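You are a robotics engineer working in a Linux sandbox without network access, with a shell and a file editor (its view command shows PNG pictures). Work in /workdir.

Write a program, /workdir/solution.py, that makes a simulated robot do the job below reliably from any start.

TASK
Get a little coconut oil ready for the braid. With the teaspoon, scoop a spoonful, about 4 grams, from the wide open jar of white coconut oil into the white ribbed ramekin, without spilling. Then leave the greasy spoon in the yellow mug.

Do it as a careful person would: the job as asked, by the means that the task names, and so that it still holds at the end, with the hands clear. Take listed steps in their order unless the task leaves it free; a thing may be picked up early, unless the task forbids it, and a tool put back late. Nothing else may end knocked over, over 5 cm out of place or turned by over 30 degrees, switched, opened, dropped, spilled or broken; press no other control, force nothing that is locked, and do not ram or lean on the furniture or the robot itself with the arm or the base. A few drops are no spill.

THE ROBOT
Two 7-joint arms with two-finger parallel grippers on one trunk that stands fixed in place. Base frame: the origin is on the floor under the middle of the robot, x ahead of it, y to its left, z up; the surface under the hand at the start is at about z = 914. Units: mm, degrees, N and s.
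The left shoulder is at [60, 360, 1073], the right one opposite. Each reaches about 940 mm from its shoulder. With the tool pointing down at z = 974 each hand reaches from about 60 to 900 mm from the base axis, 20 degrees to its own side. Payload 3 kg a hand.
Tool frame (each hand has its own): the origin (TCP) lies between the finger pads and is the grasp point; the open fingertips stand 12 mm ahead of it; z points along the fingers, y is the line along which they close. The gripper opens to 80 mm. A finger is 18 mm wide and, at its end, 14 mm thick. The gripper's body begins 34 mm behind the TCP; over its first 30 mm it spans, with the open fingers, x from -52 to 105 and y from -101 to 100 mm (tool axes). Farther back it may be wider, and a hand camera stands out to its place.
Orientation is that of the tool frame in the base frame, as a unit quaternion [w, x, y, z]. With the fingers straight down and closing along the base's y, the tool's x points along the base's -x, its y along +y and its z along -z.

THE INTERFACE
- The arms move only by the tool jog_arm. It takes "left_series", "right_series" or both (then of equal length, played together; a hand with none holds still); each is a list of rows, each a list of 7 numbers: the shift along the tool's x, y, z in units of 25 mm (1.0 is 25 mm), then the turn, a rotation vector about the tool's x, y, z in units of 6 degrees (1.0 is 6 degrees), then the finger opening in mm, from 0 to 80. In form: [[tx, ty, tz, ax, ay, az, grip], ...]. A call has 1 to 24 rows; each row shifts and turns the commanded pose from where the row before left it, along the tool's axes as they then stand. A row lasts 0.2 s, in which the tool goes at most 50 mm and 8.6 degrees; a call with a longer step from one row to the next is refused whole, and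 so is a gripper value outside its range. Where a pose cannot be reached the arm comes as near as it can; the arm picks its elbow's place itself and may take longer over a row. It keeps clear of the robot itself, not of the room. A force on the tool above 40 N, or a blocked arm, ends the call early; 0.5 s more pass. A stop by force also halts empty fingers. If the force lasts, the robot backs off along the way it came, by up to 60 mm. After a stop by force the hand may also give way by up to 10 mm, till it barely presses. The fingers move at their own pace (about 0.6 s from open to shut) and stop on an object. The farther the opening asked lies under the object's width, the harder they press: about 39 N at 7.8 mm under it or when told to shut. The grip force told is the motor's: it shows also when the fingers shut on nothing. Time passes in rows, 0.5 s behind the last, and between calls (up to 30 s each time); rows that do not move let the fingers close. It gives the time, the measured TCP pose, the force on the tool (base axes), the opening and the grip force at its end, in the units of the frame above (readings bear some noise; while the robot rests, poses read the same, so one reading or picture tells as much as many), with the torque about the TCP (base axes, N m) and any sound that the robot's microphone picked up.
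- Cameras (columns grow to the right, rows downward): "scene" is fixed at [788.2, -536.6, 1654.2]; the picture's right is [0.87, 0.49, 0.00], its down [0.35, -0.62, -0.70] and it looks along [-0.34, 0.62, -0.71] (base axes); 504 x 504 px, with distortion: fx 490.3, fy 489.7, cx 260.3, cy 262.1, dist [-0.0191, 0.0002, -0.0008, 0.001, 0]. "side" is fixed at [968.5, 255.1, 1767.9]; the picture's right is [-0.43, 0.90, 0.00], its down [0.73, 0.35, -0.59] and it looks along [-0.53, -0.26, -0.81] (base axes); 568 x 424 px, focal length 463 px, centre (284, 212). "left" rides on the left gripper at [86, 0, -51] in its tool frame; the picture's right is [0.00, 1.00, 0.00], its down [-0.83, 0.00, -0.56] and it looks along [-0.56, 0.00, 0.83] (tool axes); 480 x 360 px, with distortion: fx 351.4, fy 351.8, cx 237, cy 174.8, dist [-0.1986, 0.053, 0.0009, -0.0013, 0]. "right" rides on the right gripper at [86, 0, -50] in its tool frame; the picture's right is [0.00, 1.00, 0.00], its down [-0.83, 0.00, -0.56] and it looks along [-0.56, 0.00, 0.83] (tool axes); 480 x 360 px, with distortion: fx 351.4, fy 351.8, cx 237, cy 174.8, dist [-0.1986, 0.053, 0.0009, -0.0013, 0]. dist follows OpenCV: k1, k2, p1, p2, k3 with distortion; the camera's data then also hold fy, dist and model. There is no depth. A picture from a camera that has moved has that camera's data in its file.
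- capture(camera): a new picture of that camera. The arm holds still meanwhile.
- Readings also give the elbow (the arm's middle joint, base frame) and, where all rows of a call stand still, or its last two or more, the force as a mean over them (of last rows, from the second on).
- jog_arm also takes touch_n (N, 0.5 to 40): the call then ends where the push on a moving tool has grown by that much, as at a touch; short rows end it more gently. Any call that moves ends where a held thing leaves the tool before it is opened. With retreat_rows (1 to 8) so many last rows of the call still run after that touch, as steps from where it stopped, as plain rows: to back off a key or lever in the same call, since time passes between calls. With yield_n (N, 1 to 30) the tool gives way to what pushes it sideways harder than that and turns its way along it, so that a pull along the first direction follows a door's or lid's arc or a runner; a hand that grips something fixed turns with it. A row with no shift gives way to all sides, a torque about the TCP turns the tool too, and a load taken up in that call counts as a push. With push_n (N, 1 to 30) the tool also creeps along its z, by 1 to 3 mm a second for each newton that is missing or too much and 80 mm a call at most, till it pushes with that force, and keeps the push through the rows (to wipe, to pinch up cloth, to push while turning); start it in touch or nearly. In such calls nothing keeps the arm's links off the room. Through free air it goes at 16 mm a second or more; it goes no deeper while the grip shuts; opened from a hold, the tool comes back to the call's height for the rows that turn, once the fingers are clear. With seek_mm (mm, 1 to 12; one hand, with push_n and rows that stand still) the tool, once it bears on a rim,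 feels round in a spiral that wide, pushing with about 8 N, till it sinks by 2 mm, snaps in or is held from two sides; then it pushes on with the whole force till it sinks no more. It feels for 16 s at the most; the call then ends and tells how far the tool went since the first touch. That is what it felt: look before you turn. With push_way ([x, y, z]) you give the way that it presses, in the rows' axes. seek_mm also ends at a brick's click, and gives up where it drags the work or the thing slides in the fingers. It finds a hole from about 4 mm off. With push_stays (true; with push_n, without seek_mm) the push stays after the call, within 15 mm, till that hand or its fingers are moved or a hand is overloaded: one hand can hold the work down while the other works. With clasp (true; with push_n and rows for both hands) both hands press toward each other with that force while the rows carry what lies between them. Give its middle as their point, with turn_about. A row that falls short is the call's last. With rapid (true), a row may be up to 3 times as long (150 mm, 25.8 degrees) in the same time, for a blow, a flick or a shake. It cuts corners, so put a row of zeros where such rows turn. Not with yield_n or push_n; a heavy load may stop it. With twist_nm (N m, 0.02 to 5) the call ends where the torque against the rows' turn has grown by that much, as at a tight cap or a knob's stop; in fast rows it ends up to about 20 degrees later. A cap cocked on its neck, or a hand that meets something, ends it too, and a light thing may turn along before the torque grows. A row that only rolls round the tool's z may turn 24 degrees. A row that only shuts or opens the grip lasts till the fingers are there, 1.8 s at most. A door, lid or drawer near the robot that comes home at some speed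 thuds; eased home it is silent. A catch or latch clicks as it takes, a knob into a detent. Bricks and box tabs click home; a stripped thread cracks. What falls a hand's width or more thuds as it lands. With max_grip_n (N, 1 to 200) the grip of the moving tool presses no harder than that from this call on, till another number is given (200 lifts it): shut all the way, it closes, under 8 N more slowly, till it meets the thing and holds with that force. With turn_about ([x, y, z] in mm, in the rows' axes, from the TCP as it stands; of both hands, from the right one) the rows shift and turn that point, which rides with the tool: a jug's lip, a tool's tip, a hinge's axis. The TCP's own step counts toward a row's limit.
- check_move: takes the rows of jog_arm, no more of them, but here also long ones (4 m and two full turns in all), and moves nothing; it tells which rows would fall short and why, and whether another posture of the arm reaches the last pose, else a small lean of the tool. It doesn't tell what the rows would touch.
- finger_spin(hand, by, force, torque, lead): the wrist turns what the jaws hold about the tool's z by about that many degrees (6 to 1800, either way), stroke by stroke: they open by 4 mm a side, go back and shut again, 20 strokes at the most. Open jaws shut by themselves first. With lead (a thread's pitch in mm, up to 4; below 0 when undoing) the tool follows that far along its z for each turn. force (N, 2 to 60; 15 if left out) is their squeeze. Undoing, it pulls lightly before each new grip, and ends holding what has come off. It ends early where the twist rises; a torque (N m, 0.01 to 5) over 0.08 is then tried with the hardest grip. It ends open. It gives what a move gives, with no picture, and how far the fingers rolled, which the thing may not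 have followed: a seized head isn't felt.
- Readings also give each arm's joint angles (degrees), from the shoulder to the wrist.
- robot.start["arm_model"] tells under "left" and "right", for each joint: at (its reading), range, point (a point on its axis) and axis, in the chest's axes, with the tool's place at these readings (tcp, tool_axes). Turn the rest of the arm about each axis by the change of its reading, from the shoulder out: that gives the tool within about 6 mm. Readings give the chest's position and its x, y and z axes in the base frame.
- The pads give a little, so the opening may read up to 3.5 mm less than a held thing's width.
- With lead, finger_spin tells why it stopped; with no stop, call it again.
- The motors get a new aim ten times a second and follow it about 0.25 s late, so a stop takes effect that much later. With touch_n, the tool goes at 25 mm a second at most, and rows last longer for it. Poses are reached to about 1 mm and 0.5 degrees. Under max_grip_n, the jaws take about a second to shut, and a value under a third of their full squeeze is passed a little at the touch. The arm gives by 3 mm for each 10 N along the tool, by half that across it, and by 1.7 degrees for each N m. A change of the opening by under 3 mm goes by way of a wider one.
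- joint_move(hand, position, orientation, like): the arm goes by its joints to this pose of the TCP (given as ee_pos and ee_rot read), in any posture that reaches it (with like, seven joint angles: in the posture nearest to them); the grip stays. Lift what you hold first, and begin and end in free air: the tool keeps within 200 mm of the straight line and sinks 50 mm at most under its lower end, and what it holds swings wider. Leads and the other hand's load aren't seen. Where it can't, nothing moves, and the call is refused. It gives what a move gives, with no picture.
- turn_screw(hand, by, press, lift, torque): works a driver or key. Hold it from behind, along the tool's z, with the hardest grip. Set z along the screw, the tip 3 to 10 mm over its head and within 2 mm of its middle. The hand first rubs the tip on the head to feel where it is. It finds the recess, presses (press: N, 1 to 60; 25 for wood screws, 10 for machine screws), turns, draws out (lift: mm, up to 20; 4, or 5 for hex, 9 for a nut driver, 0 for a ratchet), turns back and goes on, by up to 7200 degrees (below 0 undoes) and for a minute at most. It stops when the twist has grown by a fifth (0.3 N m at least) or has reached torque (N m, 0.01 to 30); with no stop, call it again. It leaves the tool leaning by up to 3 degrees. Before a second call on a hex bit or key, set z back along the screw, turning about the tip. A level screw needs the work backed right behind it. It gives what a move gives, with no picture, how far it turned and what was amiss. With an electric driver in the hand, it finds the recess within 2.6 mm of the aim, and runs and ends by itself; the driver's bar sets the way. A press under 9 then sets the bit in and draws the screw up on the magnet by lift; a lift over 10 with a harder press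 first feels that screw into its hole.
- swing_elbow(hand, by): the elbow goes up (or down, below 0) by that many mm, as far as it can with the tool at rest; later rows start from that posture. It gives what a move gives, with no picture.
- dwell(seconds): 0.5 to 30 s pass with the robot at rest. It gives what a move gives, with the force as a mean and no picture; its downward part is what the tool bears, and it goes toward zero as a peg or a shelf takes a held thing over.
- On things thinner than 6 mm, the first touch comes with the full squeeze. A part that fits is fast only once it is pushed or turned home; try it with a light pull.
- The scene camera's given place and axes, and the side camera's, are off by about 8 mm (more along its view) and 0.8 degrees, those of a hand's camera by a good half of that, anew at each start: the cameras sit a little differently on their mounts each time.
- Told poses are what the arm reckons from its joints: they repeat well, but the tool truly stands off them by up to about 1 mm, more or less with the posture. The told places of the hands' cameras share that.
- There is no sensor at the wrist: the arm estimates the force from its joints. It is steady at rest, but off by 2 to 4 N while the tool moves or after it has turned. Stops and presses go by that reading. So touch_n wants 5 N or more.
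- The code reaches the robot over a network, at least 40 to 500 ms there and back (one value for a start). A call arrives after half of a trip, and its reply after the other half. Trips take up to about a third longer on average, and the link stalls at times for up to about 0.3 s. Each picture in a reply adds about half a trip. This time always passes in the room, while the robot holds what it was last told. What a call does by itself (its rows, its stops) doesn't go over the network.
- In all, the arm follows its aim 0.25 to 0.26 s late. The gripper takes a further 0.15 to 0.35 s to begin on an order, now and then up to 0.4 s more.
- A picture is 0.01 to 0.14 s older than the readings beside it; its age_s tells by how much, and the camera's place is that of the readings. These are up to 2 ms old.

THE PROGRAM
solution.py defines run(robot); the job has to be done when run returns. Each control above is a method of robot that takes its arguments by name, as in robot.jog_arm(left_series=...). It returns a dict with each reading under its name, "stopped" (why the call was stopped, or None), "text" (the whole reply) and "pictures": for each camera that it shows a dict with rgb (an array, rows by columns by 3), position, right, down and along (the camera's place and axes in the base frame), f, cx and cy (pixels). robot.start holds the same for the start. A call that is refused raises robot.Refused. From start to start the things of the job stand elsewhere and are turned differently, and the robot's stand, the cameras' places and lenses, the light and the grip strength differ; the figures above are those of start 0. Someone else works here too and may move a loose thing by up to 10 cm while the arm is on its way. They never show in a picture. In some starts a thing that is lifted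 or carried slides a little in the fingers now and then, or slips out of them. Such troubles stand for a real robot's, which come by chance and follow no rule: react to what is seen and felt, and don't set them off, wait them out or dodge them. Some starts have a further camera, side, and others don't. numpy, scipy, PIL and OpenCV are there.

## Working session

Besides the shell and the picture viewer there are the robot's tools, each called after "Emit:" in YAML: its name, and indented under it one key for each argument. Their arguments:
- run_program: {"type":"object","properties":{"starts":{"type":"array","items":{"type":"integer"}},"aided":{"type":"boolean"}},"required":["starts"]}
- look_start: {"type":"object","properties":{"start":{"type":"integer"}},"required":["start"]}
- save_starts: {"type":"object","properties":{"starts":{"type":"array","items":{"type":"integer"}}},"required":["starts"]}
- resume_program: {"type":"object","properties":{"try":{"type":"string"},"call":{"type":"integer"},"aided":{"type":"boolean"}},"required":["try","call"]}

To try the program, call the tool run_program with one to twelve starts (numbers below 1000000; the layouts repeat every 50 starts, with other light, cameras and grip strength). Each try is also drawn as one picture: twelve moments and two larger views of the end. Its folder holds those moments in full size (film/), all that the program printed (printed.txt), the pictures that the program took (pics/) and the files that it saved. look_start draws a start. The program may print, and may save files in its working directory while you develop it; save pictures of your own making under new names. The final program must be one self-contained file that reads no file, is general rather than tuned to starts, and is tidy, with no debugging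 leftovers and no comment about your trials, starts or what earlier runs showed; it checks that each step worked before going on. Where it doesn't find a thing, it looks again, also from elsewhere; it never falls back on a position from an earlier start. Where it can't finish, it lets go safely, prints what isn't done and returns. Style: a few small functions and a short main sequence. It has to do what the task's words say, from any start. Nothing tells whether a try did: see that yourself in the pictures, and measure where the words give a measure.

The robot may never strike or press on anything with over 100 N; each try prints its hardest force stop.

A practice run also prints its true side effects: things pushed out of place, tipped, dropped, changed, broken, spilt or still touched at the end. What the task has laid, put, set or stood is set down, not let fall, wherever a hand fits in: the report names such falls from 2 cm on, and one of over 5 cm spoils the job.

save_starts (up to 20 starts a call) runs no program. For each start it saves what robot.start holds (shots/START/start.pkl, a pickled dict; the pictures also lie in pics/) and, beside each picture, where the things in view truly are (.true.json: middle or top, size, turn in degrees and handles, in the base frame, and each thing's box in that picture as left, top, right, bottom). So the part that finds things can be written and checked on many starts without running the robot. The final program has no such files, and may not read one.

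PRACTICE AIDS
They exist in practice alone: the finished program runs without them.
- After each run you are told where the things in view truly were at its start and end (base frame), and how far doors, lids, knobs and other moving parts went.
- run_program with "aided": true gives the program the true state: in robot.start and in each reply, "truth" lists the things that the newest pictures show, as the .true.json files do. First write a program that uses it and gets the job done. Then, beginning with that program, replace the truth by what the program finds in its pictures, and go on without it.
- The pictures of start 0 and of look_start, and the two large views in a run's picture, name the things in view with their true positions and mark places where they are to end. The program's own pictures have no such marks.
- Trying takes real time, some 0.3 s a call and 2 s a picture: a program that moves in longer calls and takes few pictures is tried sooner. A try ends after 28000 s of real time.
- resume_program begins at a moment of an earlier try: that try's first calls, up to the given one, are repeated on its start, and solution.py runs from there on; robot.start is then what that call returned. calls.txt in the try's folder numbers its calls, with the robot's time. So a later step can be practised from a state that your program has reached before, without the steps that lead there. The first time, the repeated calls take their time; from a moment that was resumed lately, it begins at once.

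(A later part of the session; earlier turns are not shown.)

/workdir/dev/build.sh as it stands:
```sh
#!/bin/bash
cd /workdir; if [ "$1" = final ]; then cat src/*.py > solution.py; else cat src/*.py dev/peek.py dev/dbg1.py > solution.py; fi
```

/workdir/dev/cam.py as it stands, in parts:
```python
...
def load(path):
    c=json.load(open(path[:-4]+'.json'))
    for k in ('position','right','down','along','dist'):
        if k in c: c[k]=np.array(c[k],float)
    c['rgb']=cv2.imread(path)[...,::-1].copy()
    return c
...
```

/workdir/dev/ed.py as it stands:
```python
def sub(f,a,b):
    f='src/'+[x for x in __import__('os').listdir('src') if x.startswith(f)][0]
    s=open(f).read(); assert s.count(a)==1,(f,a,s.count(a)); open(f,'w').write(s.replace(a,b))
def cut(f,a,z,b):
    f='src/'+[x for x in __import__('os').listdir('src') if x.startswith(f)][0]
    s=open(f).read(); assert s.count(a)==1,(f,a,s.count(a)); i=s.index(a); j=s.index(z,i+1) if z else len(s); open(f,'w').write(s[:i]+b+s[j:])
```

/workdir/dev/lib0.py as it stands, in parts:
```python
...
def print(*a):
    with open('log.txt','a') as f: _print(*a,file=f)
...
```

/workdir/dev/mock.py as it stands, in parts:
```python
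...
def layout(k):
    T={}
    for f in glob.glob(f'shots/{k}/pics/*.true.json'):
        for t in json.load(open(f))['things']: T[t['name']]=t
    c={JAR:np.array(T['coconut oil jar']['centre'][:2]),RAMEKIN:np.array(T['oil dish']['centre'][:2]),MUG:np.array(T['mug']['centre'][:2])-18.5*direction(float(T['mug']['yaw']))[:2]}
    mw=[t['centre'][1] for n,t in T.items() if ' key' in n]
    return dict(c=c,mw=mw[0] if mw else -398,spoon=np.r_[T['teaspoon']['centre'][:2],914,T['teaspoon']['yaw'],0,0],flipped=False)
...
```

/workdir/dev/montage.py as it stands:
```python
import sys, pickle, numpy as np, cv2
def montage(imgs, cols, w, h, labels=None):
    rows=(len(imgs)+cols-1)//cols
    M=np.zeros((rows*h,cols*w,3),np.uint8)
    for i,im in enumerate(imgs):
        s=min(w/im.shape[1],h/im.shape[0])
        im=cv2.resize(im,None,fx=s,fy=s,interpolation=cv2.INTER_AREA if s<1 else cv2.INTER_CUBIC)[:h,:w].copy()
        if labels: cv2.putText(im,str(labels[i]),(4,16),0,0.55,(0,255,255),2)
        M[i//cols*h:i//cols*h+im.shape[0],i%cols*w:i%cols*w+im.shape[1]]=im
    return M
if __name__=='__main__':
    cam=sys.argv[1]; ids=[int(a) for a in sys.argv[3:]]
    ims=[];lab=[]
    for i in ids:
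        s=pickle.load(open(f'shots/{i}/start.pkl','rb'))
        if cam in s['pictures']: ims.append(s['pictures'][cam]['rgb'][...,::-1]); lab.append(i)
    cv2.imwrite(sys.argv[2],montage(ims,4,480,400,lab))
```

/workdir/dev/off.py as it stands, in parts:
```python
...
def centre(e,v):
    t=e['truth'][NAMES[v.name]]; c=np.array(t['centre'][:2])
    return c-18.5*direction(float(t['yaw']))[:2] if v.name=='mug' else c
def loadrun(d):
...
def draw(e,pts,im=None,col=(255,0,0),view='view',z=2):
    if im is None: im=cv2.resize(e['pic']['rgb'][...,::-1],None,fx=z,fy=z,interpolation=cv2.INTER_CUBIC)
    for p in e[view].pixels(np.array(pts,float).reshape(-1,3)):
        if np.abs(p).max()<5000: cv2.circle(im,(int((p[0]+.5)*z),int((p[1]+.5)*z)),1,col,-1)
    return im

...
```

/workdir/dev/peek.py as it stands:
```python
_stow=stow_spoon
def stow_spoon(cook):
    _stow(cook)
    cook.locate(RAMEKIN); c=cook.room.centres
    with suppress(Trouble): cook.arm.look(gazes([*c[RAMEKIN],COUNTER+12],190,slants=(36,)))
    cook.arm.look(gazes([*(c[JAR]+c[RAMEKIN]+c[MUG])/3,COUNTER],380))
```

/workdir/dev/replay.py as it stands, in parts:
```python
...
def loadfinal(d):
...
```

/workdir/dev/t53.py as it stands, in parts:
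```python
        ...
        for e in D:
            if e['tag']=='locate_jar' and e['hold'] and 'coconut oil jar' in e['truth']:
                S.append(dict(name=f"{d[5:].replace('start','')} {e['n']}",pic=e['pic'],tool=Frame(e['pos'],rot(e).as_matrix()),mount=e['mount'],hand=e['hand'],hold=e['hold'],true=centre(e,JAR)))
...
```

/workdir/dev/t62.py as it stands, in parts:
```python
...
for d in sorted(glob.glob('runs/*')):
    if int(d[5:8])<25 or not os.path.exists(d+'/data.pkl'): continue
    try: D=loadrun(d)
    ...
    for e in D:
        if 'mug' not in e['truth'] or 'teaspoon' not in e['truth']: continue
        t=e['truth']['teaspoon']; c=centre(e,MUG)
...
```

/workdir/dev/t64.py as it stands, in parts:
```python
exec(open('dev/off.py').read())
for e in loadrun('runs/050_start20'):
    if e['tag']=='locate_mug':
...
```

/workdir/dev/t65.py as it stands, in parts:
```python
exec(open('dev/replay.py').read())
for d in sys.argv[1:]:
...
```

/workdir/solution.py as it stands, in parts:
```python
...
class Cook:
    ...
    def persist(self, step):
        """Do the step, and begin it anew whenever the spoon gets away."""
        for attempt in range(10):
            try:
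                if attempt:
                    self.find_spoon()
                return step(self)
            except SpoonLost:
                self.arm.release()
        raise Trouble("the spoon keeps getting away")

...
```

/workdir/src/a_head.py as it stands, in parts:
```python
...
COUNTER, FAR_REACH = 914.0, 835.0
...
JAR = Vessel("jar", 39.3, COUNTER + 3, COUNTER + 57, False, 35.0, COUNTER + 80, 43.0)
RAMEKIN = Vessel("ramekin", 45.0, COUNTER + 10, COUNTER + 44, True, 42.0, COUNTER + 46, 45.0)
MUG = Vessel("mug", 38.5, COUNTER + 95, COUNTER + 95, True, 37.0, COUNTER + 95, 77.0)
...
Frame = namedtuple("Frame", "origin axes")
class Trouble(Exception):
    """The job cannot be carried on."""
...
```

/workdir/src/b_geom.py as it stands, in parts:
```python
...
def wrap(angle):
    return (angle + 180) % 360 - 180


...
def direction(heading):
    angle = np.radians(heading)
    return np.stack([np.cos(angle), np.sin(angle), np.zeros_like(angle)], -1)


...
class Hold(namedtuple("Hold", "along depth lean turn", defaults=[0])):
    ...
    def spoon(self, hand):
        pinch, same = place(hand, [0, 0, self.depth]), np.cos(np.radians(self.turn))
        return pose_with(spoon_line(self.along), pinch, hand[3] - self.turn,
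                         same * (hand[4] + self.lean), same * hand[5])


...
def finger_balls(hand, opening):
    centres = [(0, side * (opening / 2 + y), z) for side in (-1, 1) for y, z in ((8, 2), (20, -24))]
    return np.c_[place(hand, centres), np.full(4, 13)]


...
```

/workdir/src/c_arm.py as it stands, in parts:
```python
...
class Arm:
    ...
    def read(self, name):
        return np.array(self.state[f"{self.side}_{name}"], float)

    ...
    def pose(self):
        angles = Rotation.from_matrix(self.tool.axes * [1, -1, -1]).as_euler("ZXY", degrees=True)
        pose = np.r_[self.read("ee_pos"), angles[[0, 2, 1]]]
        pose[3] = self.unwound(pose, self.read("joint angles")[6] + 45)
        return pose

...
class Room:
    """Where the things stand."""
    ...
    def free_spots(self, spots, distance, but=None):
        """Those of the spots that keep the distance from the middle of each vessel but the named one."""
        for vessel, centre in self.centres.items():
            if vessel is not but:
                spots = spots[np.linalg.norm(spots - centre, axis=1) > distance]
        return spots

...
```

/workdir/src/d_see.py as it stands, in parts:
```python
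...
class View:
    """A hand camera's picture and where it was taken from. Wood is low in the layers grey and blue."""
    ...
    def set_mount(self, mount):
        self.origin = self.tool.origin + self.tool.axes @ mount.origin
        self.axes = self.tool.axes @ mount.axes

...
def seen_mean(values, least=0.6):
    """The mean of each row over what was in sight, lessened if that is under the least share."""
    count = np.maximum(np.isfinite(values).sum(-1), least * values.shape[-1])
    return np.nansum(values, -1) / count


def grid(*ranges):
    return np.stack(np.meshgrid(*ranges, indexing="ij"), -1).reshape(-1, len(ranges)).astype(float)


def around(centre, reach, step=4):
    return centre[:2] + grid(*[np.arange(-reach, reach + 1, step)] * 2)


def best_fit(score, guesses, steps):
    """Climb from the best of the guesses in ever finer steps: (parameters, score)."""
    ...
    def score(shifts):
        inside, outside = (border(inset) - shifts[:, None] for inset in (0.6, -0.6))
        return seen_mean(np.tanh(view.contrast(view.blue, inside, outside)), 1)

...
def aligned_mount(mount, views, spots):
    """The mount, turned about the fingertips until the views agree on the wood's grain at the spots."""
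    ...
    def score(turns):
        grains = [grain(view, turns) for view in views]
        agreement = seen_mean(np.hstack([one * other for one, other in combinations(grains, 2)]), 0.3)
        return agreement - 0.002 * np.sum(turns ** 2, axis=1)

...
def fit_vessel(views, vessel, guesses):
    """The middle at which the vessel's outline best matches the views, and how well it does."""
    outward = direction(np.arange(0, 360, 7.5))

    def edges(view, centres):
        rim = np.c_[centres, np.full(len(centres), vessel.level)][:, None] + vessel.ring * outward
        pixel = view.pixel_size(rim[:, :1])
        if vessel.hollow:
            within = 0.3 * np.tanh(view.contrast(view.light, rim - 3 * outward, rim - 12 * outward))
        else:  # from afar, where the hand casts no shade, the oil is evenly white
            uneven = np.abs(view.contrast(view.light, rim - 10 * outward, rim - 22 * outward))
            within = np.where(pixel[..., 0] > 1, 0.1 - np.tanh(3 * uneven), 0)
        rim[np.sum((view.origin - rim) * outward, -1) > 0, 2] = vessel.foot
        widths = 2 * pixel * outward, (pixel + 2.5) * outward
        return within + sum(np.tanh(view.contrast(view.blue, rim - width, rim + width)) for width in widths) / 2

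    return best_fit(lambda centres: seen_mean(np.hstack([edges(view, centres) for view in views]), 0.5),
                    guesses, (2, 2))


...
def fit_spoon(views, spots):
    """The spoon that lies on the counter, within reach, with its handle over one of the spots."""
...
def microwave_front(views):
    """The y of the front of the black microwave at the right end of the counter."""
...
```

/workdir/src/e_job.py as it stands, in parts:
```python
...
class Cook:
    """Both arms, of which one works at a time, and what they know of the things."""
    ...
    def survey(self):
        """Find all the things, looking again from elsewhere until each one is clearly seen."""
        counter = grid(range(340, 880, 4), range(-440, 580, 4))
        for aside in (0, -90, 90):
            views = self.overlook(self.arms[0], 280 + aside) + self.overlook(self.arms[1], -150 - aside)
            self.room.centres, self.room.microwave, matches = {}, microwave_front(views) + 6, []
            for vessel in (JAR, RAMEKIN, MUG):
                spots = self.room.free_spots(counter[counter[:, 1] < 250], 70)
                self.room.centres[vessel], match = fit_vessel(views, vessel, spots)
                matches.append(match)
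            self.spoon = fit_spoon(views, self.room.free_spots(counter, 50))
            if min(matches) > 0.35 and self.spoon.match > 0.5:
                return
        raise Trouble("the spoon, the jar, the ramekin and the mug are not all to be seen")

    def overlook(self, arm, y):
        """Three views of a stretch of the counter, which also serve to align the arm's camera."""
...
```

View /workdir/tmp/m.png

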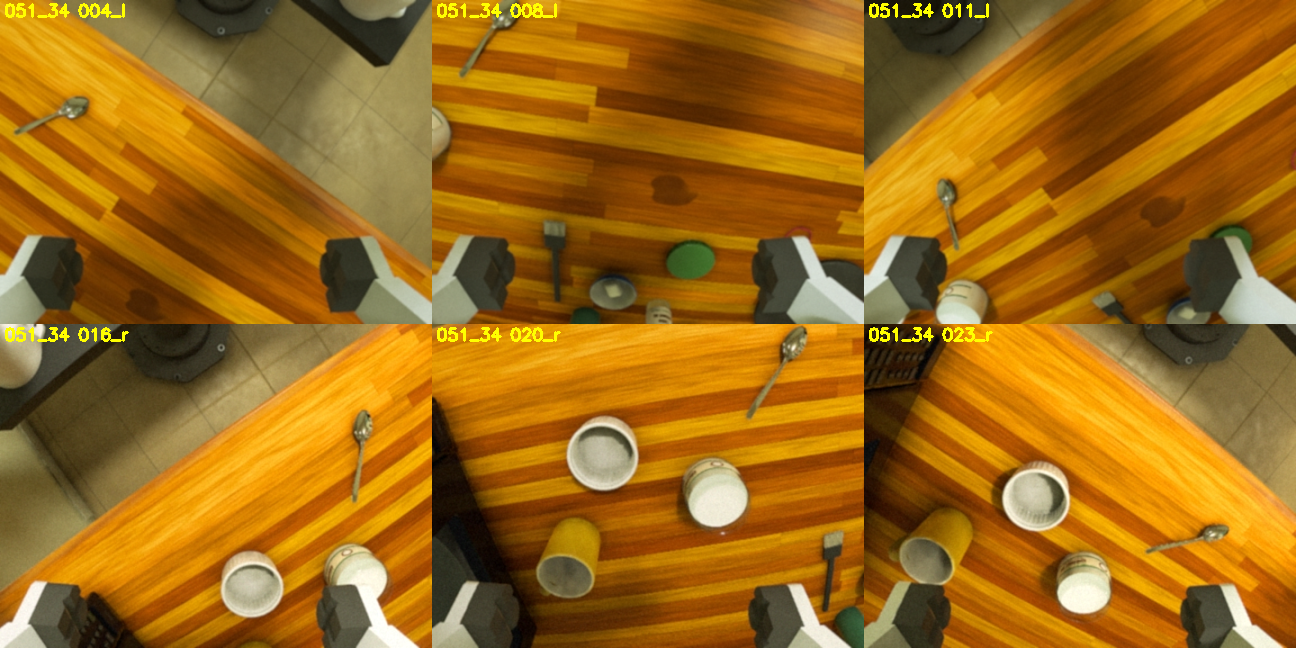

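```bash
cd /workdir && cat > dev/t66.py <<'EOF'
exec(open('dev/replay.py').read())
out={}
seen=set()
for d in sorted(glob.glob('runs/*'),reverse=True):
    k=int(d.split('start')[1]); r=int(d[5:8])
    if r<29 or k in seen: continue
    try:
        if os.path.exists(d+'/data.pkl'):
            D=loadrun(d); E=[e for e in D if e['tag']=='survey'][:6]
            if len(E)<6 or E[0]['n']>8: continue
            for side,y in (('left',280),('right',-150)):
                vs=[e for e in E if e['side']==side]
                m=aligned_mount(vs[0]['mount'],[e['view'] for e in vs],grid(range(500,780,6),range(y-140,y+160,6),[COUNTER]))
                for e in vs: e['mount']=m
        else: E=list(loadfinal(d).values())[:6]
    except Exception as x: print(d,repr(x)[:60]); continue
    T={}
    for f in glob.glob(f'shots/{k%50}/pics/*.true.json'):
        J=json.load(open(f))
        for t in (J if isinstance(J,list) else J.get('things',J.get('truth',[]))): T[t['name']]=t
    seen.add(k)
    out[k]=dict(views=[(e['pic'],tuple(e['tool']),tuple(e['mount']),e['hand']) for e in E],truth=T)
pickle.dump(out,open('tmp/surveys.pkl','wb'))
print(len(out),sorted(out)); print({k:[n for n in('teaspoon','mug','oil dish','coconut oil jar') if n not in v['truth']] for k,v in out.items() if any(n not in v['truth'] for n in('teaspoon','mug','oil dish','coconut oil jar'))})
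EOF
timeout 575 python dev/t66.py
```

```text
Traceback (most recent call last):
  File "/workdir/dev/t66.py", line 22, in <module>
    out[k]=dict(views=[(e['pic'],tuple(e['tool']),tuple(e['mount']),e['hand']) for e in E],truth=T)
                                       ~^^^^^^^^
KeyError: 'tool'
```

```bash
cd /workdir && sed -i "s/for e in vs: e\['mount'\]=m/for e in vs: e['mount']=m; e['tool']=e['view'].tool/" dev/t66.py && timeout 575 python dev/t66.py
```

```text
runs/033_start17 KeyError('scene')
51 [11, 13, 14, 15, 16, 17, 18, 19, 20, 21, 22, 23, 24, 25, 26, 27, 28, 29, 30, 31, 32, 33, 34, 35, 36, 37, 38, 39, 55, 65, 68, 70, 71, 73, 74, 77, 100, 101, 102, 103, 115, 118, 150, 154, 156, 157, 158, 159, 160, 162, 166]
{}
```

```bash
cd /workdir && cat > dev/t67.py <<'EOF'
exec(open('dev/off.py').read())
S=pickle.load(open('tmp/surveys.pkl','rb'))
counter = grid(range(340, 880, 4), range(-440, 580, 4))
for k in sorted(S)[int(sys.argv[1])::2]:
    e=S[k]; views=[View(p,Frame(*t),Frame(*m),finger_balls(h,80)) for p,t,m,h in e['views']]
    room=Room(); out=[]
    for vessel in (JAR,RAMEKIN,MUG):
        spots = room.free_spots(counter[counter[:, 1] < 250], 70); c=centre(e,vessel)
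        room.centres[vessel], m = fit_vessel(views, vessel, around(c,12))
        f,fm=fit_vessel(views,vessel,spots[np.linalg.norm(spots-c,axis=1)>40])
        out.append(f'{vessel.name[0]} {m:.2f}/{fm:.2f}'+(f'@{np.linalg.norm(f-c):.0f}' if vessel is MUG else ''))
    c=np.array(e['truth']['teaspoon']['centre'][:2]); spots=room.free_spots(counter,50); far=spots[np.linalg.norm(spots-c,axis=1)>110]
    for vs in (views,views[:3],views[3:]):
        sp=fit_spoon(vs,spots); ok=np.linalg.norm(sp.pose[:2]-c)<12 and abs(wrap(sp.pose[3]-e['truth']['teaspoon']['yaw']))<10
        out.append(f"| {sp.match:.2f}{'' if ok else 'x'}/{fit_spoon(vs,far).match:.2f}")
    print(k,*out,flush=True)
EOF
(python dev/t67.py 0 > tmp/s0.txt & python dev/t67.py 1 > tmp/s1.txt; wait); sort -n tmp/s0.txt tmp/s1.txt
```

```text
Still running in the background as job /tmp/bash_jobs.1000/890133c63f14 (pid 12795).
```

```bash
cd /workdir && sort -n tmp/s0.txt tmp/s1.txt | sed 's/0\.//g'; cat /tmp/bash_jobs.1000/890133c63f14/stderr | tail -3
```

```text
11 j 82/46 r 76/23 m 53/16@175 | 86/28 | 89/33 | 50/34
13 j 57/31 r 87/41 m 84/13@249 | 83/33 | 85/26 | 25x/25
14 j 62/31 r 87/43 m 84/13@208 | 74/24 | 84/57 | 30x/30
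15 j 85/46 r 1.00/40 m 69/29@514 | 69/27 | 90/37 | 80/40
16 j 86/34 r 90/25 m 56/12@412 | 83/29 | 87/26 | 29x/30
17 j 86/39 r 78/17 m 44/16@246 | 74/27 | 81/39 | 76/29
18 j 80/44 r 71/26 m 64/18@163 | 92/30 | 92/33 | 28x/28
19 j 53/15 r 83/28 m 65/25@367 | 86/26 | 88/29 | 42x/34
20 j 68/44 r 86/24 m 67/19@241 | 80/32 | 83/32 | 31x/31
21 j 90/38 r 97/13 m 39/11@524 | 69/25 | 73/23 | 71/33
22 j 58/35 r 85/32 m 83/21@543 | 54/25 | 79/43 | 54x/24
23 j 83/43 r 83/24 m 51/18@239 | 87/28 | 87/44 | 31x/31
24 j 85/32 r 92/35 m 85/23@601 | 67/25 | 79/35 | 67/31
25 j 43/27 r 96/38 m 87/27@533 | 87/33 | 87/35 | 37x/37
26 j 80/50 r 88/23 m 50/15@424 | 81/29 | 87/32 | 39x/32
27 j 85/44 r 86/29 m 69/18@144 | 93/27 | 93/26 | 27x/27
28 j 74/32 r 94/21 m 58/26@570 | 86/28 | 86/37 | 37x/37
29 j 88/41 r 85/20 m 51/16@296 | 86/26 | 86/52 | 30x/30
30 j 91/32 r 55/22 m 58/16@128 | 86/23 | 89/30 | 66/23
31 j 88/48 r 84/22 m 58/18@178 | 87/31 | 92/45 | 39x/39
32 j 78/41 r 96/19 m 46/13@441 | 60/26 | 76/32 | 62/24
33 j 83/32 r 95/23 m 52/26@546 | 76/32 | 76/25 | 32x/32
34 j 71/36 r 87/20 m 49/11@320 | 58/24 | 83/42 | 48/32
35 j 82/49 r 93/12 m 37/16@471 | 82/30 | 89/26 | 51/33
36 j 79/20 r 79/40 m 79/11@328 | 63/29 | 67/35 | 34x/34
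37 j 77/23 r 94/24 m 45/15@263 | 82/20 | 89/29 | 77/25
38 j 85/54 r 76/15 m 44/17@238 | 86/21 | 90/33 | 31x/31
39 j 76/44 r 73/26 m 65/16@118 | 83/26 | 83/26 | 30x/30
55 j 84/49 r 79/38 m 84/18@86 | 76/30 | 81/29 | 71/26
65 j 84/46 r 97/39 m 70/26@525 | 83/28 | 90/33 | 80/38
68 j 82/47 r 74/26 m 71/11@491 | 89/31 | 89/31 | 28x/28
70 j 65/40 r 85/25 m 59/17@237 | 77/22 | 85/42 | 21x/24
71 j 94/38 r 97/12 m 38/14@457 | 58/24 | 54/22 | 65/29
73 j 83/42 r 88/21 m 59/16@241 | 83/37 | 83/52 | 37x/37
74 j 85/41 r 94/36 m 87/26@598 | 67/31 | 83/23 | 75/28
77 j 82/40 r 83/27 m 67/17@146 | 88/33 | 88/32 | 34x/34
100 j 54/33 r 94/25 m 63/14@55 | 81/26 | 87/26 | 22x/22
101 j 56/32 r 88/44 m 82/15@74 | 84/29 | 84/32 | 34x/34
102 j 77/24 r 94/36 m 79/11@346 | 92/23 | 92/29 | 33x/33
103 j 83/16 r 96/20 m 56/13@430 | 81/28 | 85/36 | 29x/29
115 j 90/42 r 1.00/40 m 78/26@524 | 85/29 | 88/31 | 86/41
118 j 81/48 r 77/27 m 73/12@380 | 93/31 | 93/34 | 31x/31
150 j 56/40 r 98/25 m 65/14@303 | 88/25 | 91/35 | 25x/25
154 j 29/23 r 92/14 m 79/11@169 | 85/28 | 86/54 | 25x/32
156 j 88/54 r 89/29 m 51/24@665 | 88/28 | 92/34 | 82/23
157 j 69/32 r 82/30 m 72/17@255 | 70/27 | 86/44 | 73/32
158 j 80/38 r 90/25 m 76/15@331 | 81/26 | 83/36 | 84/33
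159 j 56/30 r 89/26 m 61/12@325 | 85/23 | 91/27 | 23x/23
160 j 79/38 r 75/34 m 80/11@278 | 75/31 | 83/42 | 25x/25
162 j 76/17 r 99/25 m 64/18@98 | 73/33 | 86/36 | 33x/33
166 j 86/36 r 92/23 m 57/11@451 | 87/29 | 87/36 | 29x/29
```

```bash
cd /workdir && ls -d runs/*start154 runs/*start4 runs/*start54 runs/*start104 2>/dev/null; grep -h -m9 -E "vessel|spoon \(" $(ls -d runs/*start154 | tail -1)/log.txt | cut -c1-100; cat > dev/t68.py <<'EOF'
exec(open('dev/off.py').read())
S=pickle.load(open('tmp/surveys.pkl','rb')); ims=[];lab=[]
for k,v in ((154,JAR),(25,JAR),(35,MUG)):
    e=S[k]; views=[View(p,Frame(*t),Frame(*m),finger_balls(h,80)) for p,t,m,h in e['views']]
    c,m=fit_vessel(views,v,around(centre(e,v),12)); print(k,c,centre(e,v),m)
    for w in views:
        ims.append(draw(dict(pic=w.lens,view=w),np.r_[c,v.level]+v.ring*direction(np.arange(0,360,10.)))); lab.append(f'{k} {fit_vessel([w],v,c[None])[1]:.2f}')
cv2.imwrite('tmp/m.png',montage(ims,6,320,240,lab))
EOF
python dev/t68.py
```

```text
runs/020_start4
runs/023_start4
runs/038_start154
 vessel jar [388.2, 12.2] match 0.29 err [1.2, 1.2]
 vessel ramekin [563.5, -60.5] match 0.92 err [-1.5, 2.5]
 vessel mug [695.7, 65.2] match 0.79 err [-2.5, 2.0]
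 spoon (0.85, [551.9, 370.8, 914.0, 325.5, 0.0, 0.0], None) mid [551.9, 370.8, 921.0] true [552.0, 3
 vessel jar [385.7, 12.5] match 0.63 err [-1.3, 1.5]
 vessel ramekin [561.0, -61.3] match 0.82 err [-4.0, 1.7]
 vessel mug [693.3, 64.5] match 0.64 err [-5.0, 1.3]
 spoon (0.66, [551.7, 369.9, 914.0, 326.0, 0.0, 0.0], None) mid [551.7, 369.9, 921.0] true [552.0, 3
 vessel jar [390.0, 9.5] match 0.48 err [3.0, -1.5]
154 [388.2  12.2] [387.  11.] 0.28804082340664333
25 [ 397.2 -188.3] [ 397. -188.] 0.42616356743706596
35 [ 780.3 -358.3] [ 781.5 -361.6] 0.37376795874701607
```

View /workdir/tmp/m.png

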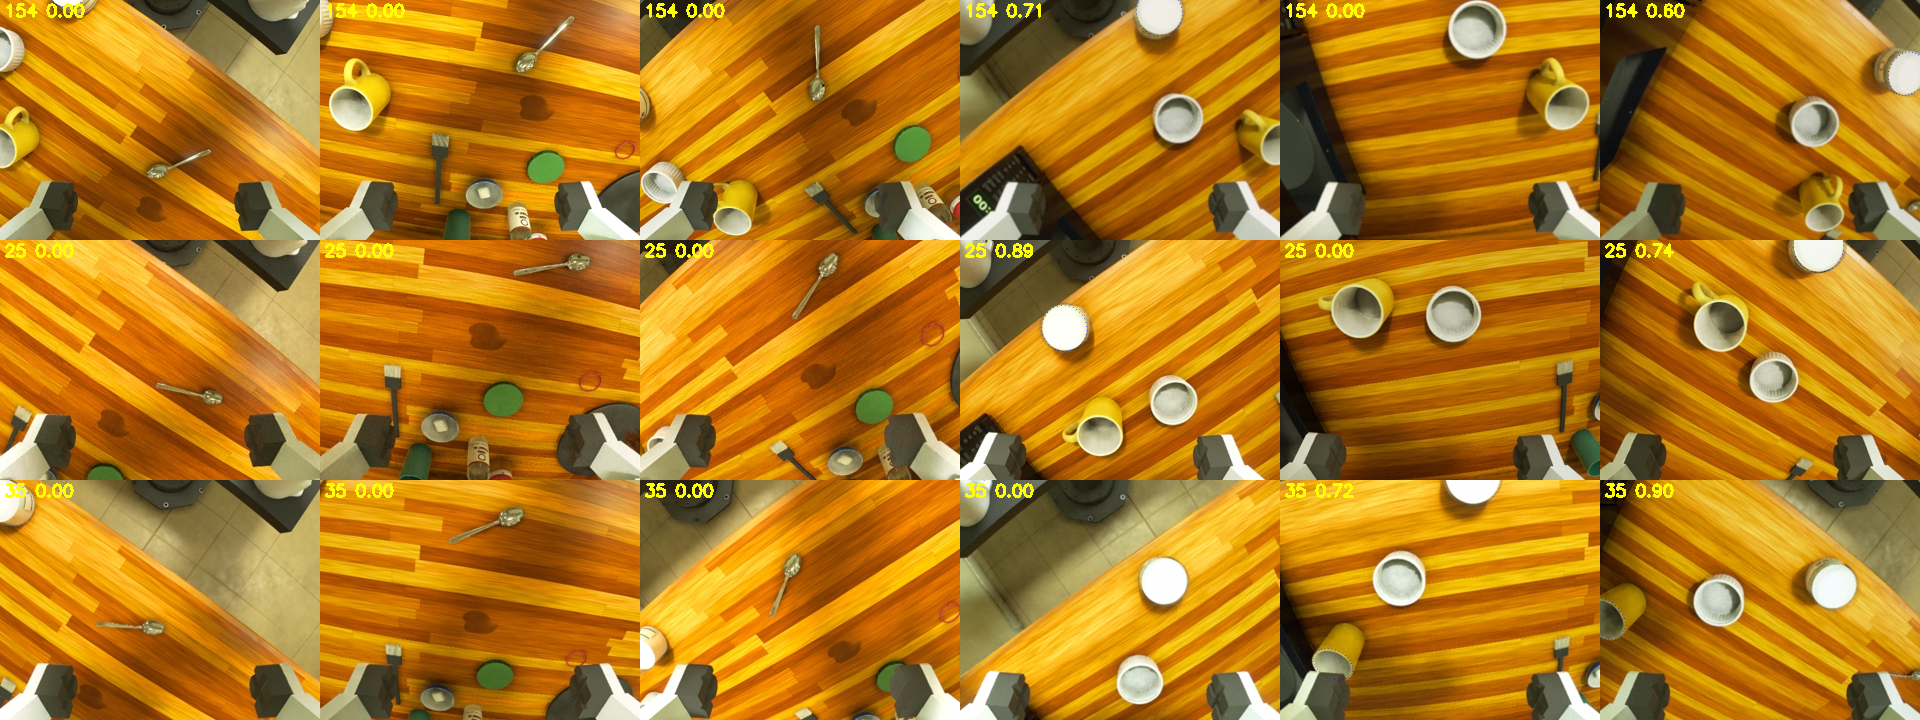

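```bash
cd /workdir && cp solution.py tmp/solution_051.py && cp -r src tmp/src_051 && cat > dev/t69.py <<'EOF'
exec(open('dev/off.py').read())
S=pickle.load(open('tmp/surveys.pkl','rb')); V=(JAR,RAMEKIN,MUG); M={}
for k in sorted(S):
    e=S[k]; views=[View(p,Frame(*t),Frame(*m),finger_balls(h,80)) for p,t,m,h in e['views']]
    M[k]=np.array([[fit_vessel(views,t,around(centre(e,o),32))[1] for o in V] for t in V])
A=np.array(list(M.values())); K=list(M)
np.set_printoptions(precision=2)
print('max (template x object)\n',A.max(0)); print('ratio to the right template on the same object\n',(A/np.einsum('kii->ki',A)[:,None,:]).max(0))
for i,v in enumerate(V):
    mar=A[:,i,i]-np.delete(A[:,i],i,1).max(1); o=np.argsort(mar)[:5]; print(v.name,'first: least margins',[(K[j],round(float(mar[j]),2)) for j in o])
EOF
timeout 570 python dev/t69.py
```

```text
max (template x object)
 [[0.94 0.54 0.2 ]
 [0.75 1.   0.44]
 [0.46 0.43 0.87]]
ratio to the right template on the same object
 [[1.   0.7  0.31]
 [0.89 1.   0.58]
 [0.56 0.46 1.  ]]
jar first: least margins [(154, 0.06), (150, 0.16), (25, 0.16), (100, 0.21), (22, 0.22)]
ramekin first: least margins [(30, -0.19), (11, 0.06), (38, 0.08), (18, 0.09), (68, 0.12)]
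mug first: least margins [(71, -0.03), (35, -0.01), (21, 0.01), (37, 0.07), (38, 0.08)]
```

```bash
cd /workdir && python - <<'EOF'
exec(open('dev/ed.py').read())
sub('d','''    return best_fit(lambda centres: seen_mean(np.hstack([edges(view, centres) for view in views]), 0.5),
                    guesses, (2, 2))
''','''    def score(centres):
        return seen_mean(np.hstack([edges(view, centres) for view in views]), min(0.5, 3 / len(views)))

    return best_fit(score, guesses, (2, 2))


def fit_vessels(views, order, spots):
    """Each vessel in turn at the best of the spots that are still free: (centres, matches)."""
    centres, matches = {}, []
    for vessel in order:
        centres[vessel], match = fit_vessel(views, vessel, spots)
        matches.append(match)
        spots = spots[np.linalg.norm(spots - centres[vessel], axis=1) > 70]
    return centres, matches
''')
cut('e','''        counter = grid(range(340, 880, 4)''','''        raise Trouble("the spoon, the jar''','''        counter, views = grid(range(340, 880, 4), range(-440, 580, 4)), []
        orders = (JAR, RAMEKIN, MUG), (RAMEKIN, JAR, MUG)  # either white vessel may pass for the other
        for aside in (0, -90, 90):
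            views += self.overlook(self.arms[0], 280 + aside) + self.overlook(self.arms[1], -150 - aside)
            fits = [fit_vessels(views, order, counter[counter[:, 1] < 250]) for order in orders]
            self.room.centres, matches = max(fits, key=lambda fit: np.prod(fit[1]))
            self.room.microwave = microwave_front(views) + 6
            self.spoon = fit_spoon(views, self.room.free_spots(counter, 50))
            if min(matches) > 0.35 and self.spoon.match > 0.43:
                return
''')
EOF
sed -n 17,36p src/e_job.py
cat > dev/t70.py <<'EOF'
exec(open('dev/replay.py').read())
def fake(looks):
    c=Cook.__new__(Cook); c.room=Room(); c.arms=[0,1]; it=iter(looks); c.overlook=lambda *a: next(it); return c
def report(name,c,e):
    t=time.time()
    try: c.survey(); r='ok'
    except (Trouble,StopIteration) as x: r=type(x).__name__
    err=[round(float(np.linalg.norm(c.room.centres[v]-centre(e,v)))) for v in (JAR,RAMEKIN,MUG)]
    print(name,r,err,round(float(np.linalg.norm(c.spoon.pose[:2]-e['truth']['teaspoon']['centre'][:2]))),round(c.spoon.match,2),c.room.microwave,f'{time.time()-t:.0f}s',end=' | ',flush=True)
S=pickle.load(open('tmp/surveys.pkl','rb'))
if sys.argv[1]=='multi':
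    _f=fit_vessels
    def fit_vessels(*a):
        r=_f(*a); print([v.name[0] for v in r[0]],np.round(r[1],2).tolist(),end=' '); return r
    for d,k in (('038_start154',154),('050_start20',20),('051_start34',34)):
        if k==34: E=list(loadfinal('runs/'+d).values())[:12]; vs=[View(e['pic'],e['tool'],e['mount'],finger_balls(e['hand'],80)) for e in E]
        else: E=[e for e in loadrun('runs/'+d) if e['tag']=='survey']; vs=[e['view'] for e in E]
        looks=[vs[i:i+3] for i in range(0,len(vs),3)]
        for i,(l,y) in enumerate(zip(looks,(280,-150,190,-60,370,-240))):
            m=aligned_mount(E[3*i]['mount'],l,grid(range(500,780,6),range(y-140,y+160,6),[COUNTER])); [v.set_mount(m) for v in l]
        if k==34: looks=[looks[0]+looks[1],looks[2]+looks[3]]
        report(d,fake(looks),S[k]); print()
else:
    for k in sorted(S)[int(sys.argv[1])::2]:
        vs=[View(p,Frame(*t),Frame(*m),finger_balls(h,80)) for p,t,m,h in S[k]['views']]
        report(k,fake([vs[:3],vs[3:]]),S[k])
EOF
timeout 560 python dev/t70.py multi
```

```text
    def survey(self):
        """Find all the things, looking again from elsewhere until each one is clearly seen."""
        counter, views = grid(range(340, 880, 4), range(-440, 580, 4)), []
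        orders = (JAR, RAMEKIN, MUG), (RAMEKIN, JAR, MUG)  # either white vessel may pass for the other
        for aside in (0, -90, 90):
            views += self.overlook(self.arms[0], 280 + aside) + self.overlook(self.arms[1], -150 - aside)
            fits = [fit_vessels(views, order, counter[counter[:, 1] < 250]) for order in orders]
            self.room.centres, matches = max(fits, key=lambda fit: np.prod(fit[1]))
            self.room.microwave = microwave_front(views) + 6
            self.spoon = fit_spoon(views, self.room.free_spots(counter, 50))
            if min(matches) > 0.35 and self.spoon.match > 0.43:
                return
        raise Trouble("the spoon, the jar, the ramekin and the mug are not all to be seen")

    def overlook(self, arm, y):
        """Three views of a stretch of the counter, which also serve to align the arm's camera."""
        aims = (500, 180 + 45 * arm.sign, 10), (720, 180, 25), (620, 180 - 45 * arm.sign, 20)
        views = [self.use(arm).look(gazes([x, y, COUNTER], 460, (heading - 10, heading + 10), (slant, slant + 10)))
                 for x, heading, slant in aims]
['j', 'r', 'm'] [0.29, 0.92, 0.79] ['r', 'j', 'm'] [0.92, 0.29, 0.79] ['j', 'r', 'm'] [0.62, 0.84, 0.7] ['r', 'j', 'm'] [0.84, 0.62, 0.7] 038_start154 ok [2, 3, 3] 1 0.75 -346.0 54s | 
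['j', 'r', 'm'] [0.61, 0.77, 0.69] ['r', 'j', 'm'] [0.77, 0.61, 0.69] ['j', 'r', 'm'] [0.73, 0.8, 0.67] ['r', 'j', 'm'] [0.8, 0.73, 0.67] ['j', 'r', 'm'] [0.67, 0.78, 0.67] ['r', 'j', 'm'] [0.78, 0.67, 0.67] 050_start20 Trouble [2, 0, 11] 659 0.17 -350.0 129s | 
['j', 'r', 'm'] [0.68, 0.8, 0.57] ['r', 'j', 'm'] [0.8, 0.68, 0.57] 051_start34 ok [3, 3, 7] 2 0.65 -390.0 41s | 
```

```bash
cd /workdir && (python dev/t70.py 0 > tmp/s0.txt & python dev/t70.py 1 > tmp/s1.txt; wait); cat tmp/s0.txt tmp/s1.txt | sed 's/, /,/g; s/\.0 / /g'
```

```text
Still running in the background as job /tmp/bash_jobs.1000/2826c53696ae (pid 12967).
```

```bash
cd /workdir && cat /tmp/bash_jobs.1000/2826c53696ae/stdout | sed 's/ [0-9]*s |/;/g'; tail -3 /tmp/bash_jobs.1000/2826c53696ae/stderr; echo; dev/build.sh final; awk 'length>120' solution.py | wc -l; wc -l solution.py
```

```text
11 ok [0,1,3] 1 0.86 -346; 14 ok [2,5,6] 4 0.74 -390; 16 ok [4,3,7] 2 0.83 -390; 18 ok [2,5,7] 2 0.92 -390; 20 ok [1,2,3] 2 0.8 -346; 22 ok [3,6,1] 1 0.54 -438; 24 ok [3,3,4] 2 0.67 -434; 26 ok [3,6,8] 3 0.81 -390; 28 ok [2,1,2] 2 0.86 -438; 30 ok [1,2,2] 2 0.86 -438; 32 ok [3,5,9] 1 0.6 -390; 34 ok [7,6,8] 3 0.58 -390; 36 ok [1,2,4] 1 0.63 -390; 38 ok [2,5,4] 3 0.86 -346; 55 ok [1,5,4] 1 0.76 -394; 68 ok [3,6,8] 1 0.89 -390; 71 ok [1,2,4] 0 0.58 -438; 74 ok [3,4,3] 2 0.67 -442; 100 ok [2,4,5] 1 0.81 -390; 102 ok [3,5,6] 1 0.92 -342; 115 ok [2,2,2] 2 0.85 -434; 150 ok [2,2,5] 1 0.88 -390; 156 ok [4,5,7] 2 0.88 -434; 158 ok [2,1,2] 3 0.81 -434; 160 ok [4,4,6] 1 0.75 -390; 166 ok [3,1,4] 7 0.87 -390; 13 ok [4,2,5] 2 0.83 -346; 15 ok [3,3,2] 1 0.69 -434; 17 ok [1,2,3] 1 0.74 -394; 19 ok [2,3,4] 2 0.86 -434; 21 ok [1,2,4] 1 0.69 -438; 23 ok [1,3,7] 3 0.87 -342; 25 ok [0,2,3] 1 0.87 -438; 27 ok [4,2,5] 4 0.93 -346;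 29 ok [1,2,2] 2 0.86 -394; 31 ok [1,1,1] 3 0.87 -346; 33 ok [4,1,8] 1 0.76 -434; 35 ok [1,1,4] 2 0.82 -438; 37 ok [2,3,8] 1 0.82 -342; 39 ok [1,5,6] 4 0.83 -394; 65 ok [2,2,2] 1 0.83 -438; 70 ok [1,2,7] 1 0.77 -346; 73 ok [2,2,3] 3 0.83 -346; 77 ok [4,3,5] 2 0.88 -342; 101 ok [1,1,4] 4 0.84 -394; 103 ok [4,2,4] 4 0.81 -394; 118 ok [1,5,8] 2 0.93 -390; 154 StopIteration [2,3,3] 0 0.85 -346; 157 ok [4,2,7] 1 0.7 -346; 159 ok [2,3,6] 2 0.85 -390; 162 ok [2,3,5] 1 0.73 -394; 
0
994 solution.py
```

```bash
cd /workdir && python - <<'EOF'
exec(open('dev/ed.py').read())
sub('e','for attempt in range(10):','for attempt in range(15):')
EOF
dev/build.sh final; python -c "
import importlib.util as u; s=u.spec_from_file_location('s','solution.py'); m=u.module_from_spec(s); s.loader.exec_module(m); print('imports', m.run)"; md5sum solution.py
```

```text
imports <function run at 0x7f42a0028ea0>
331707a0305fca6b74ad3ac277b3f399  solution.py
```

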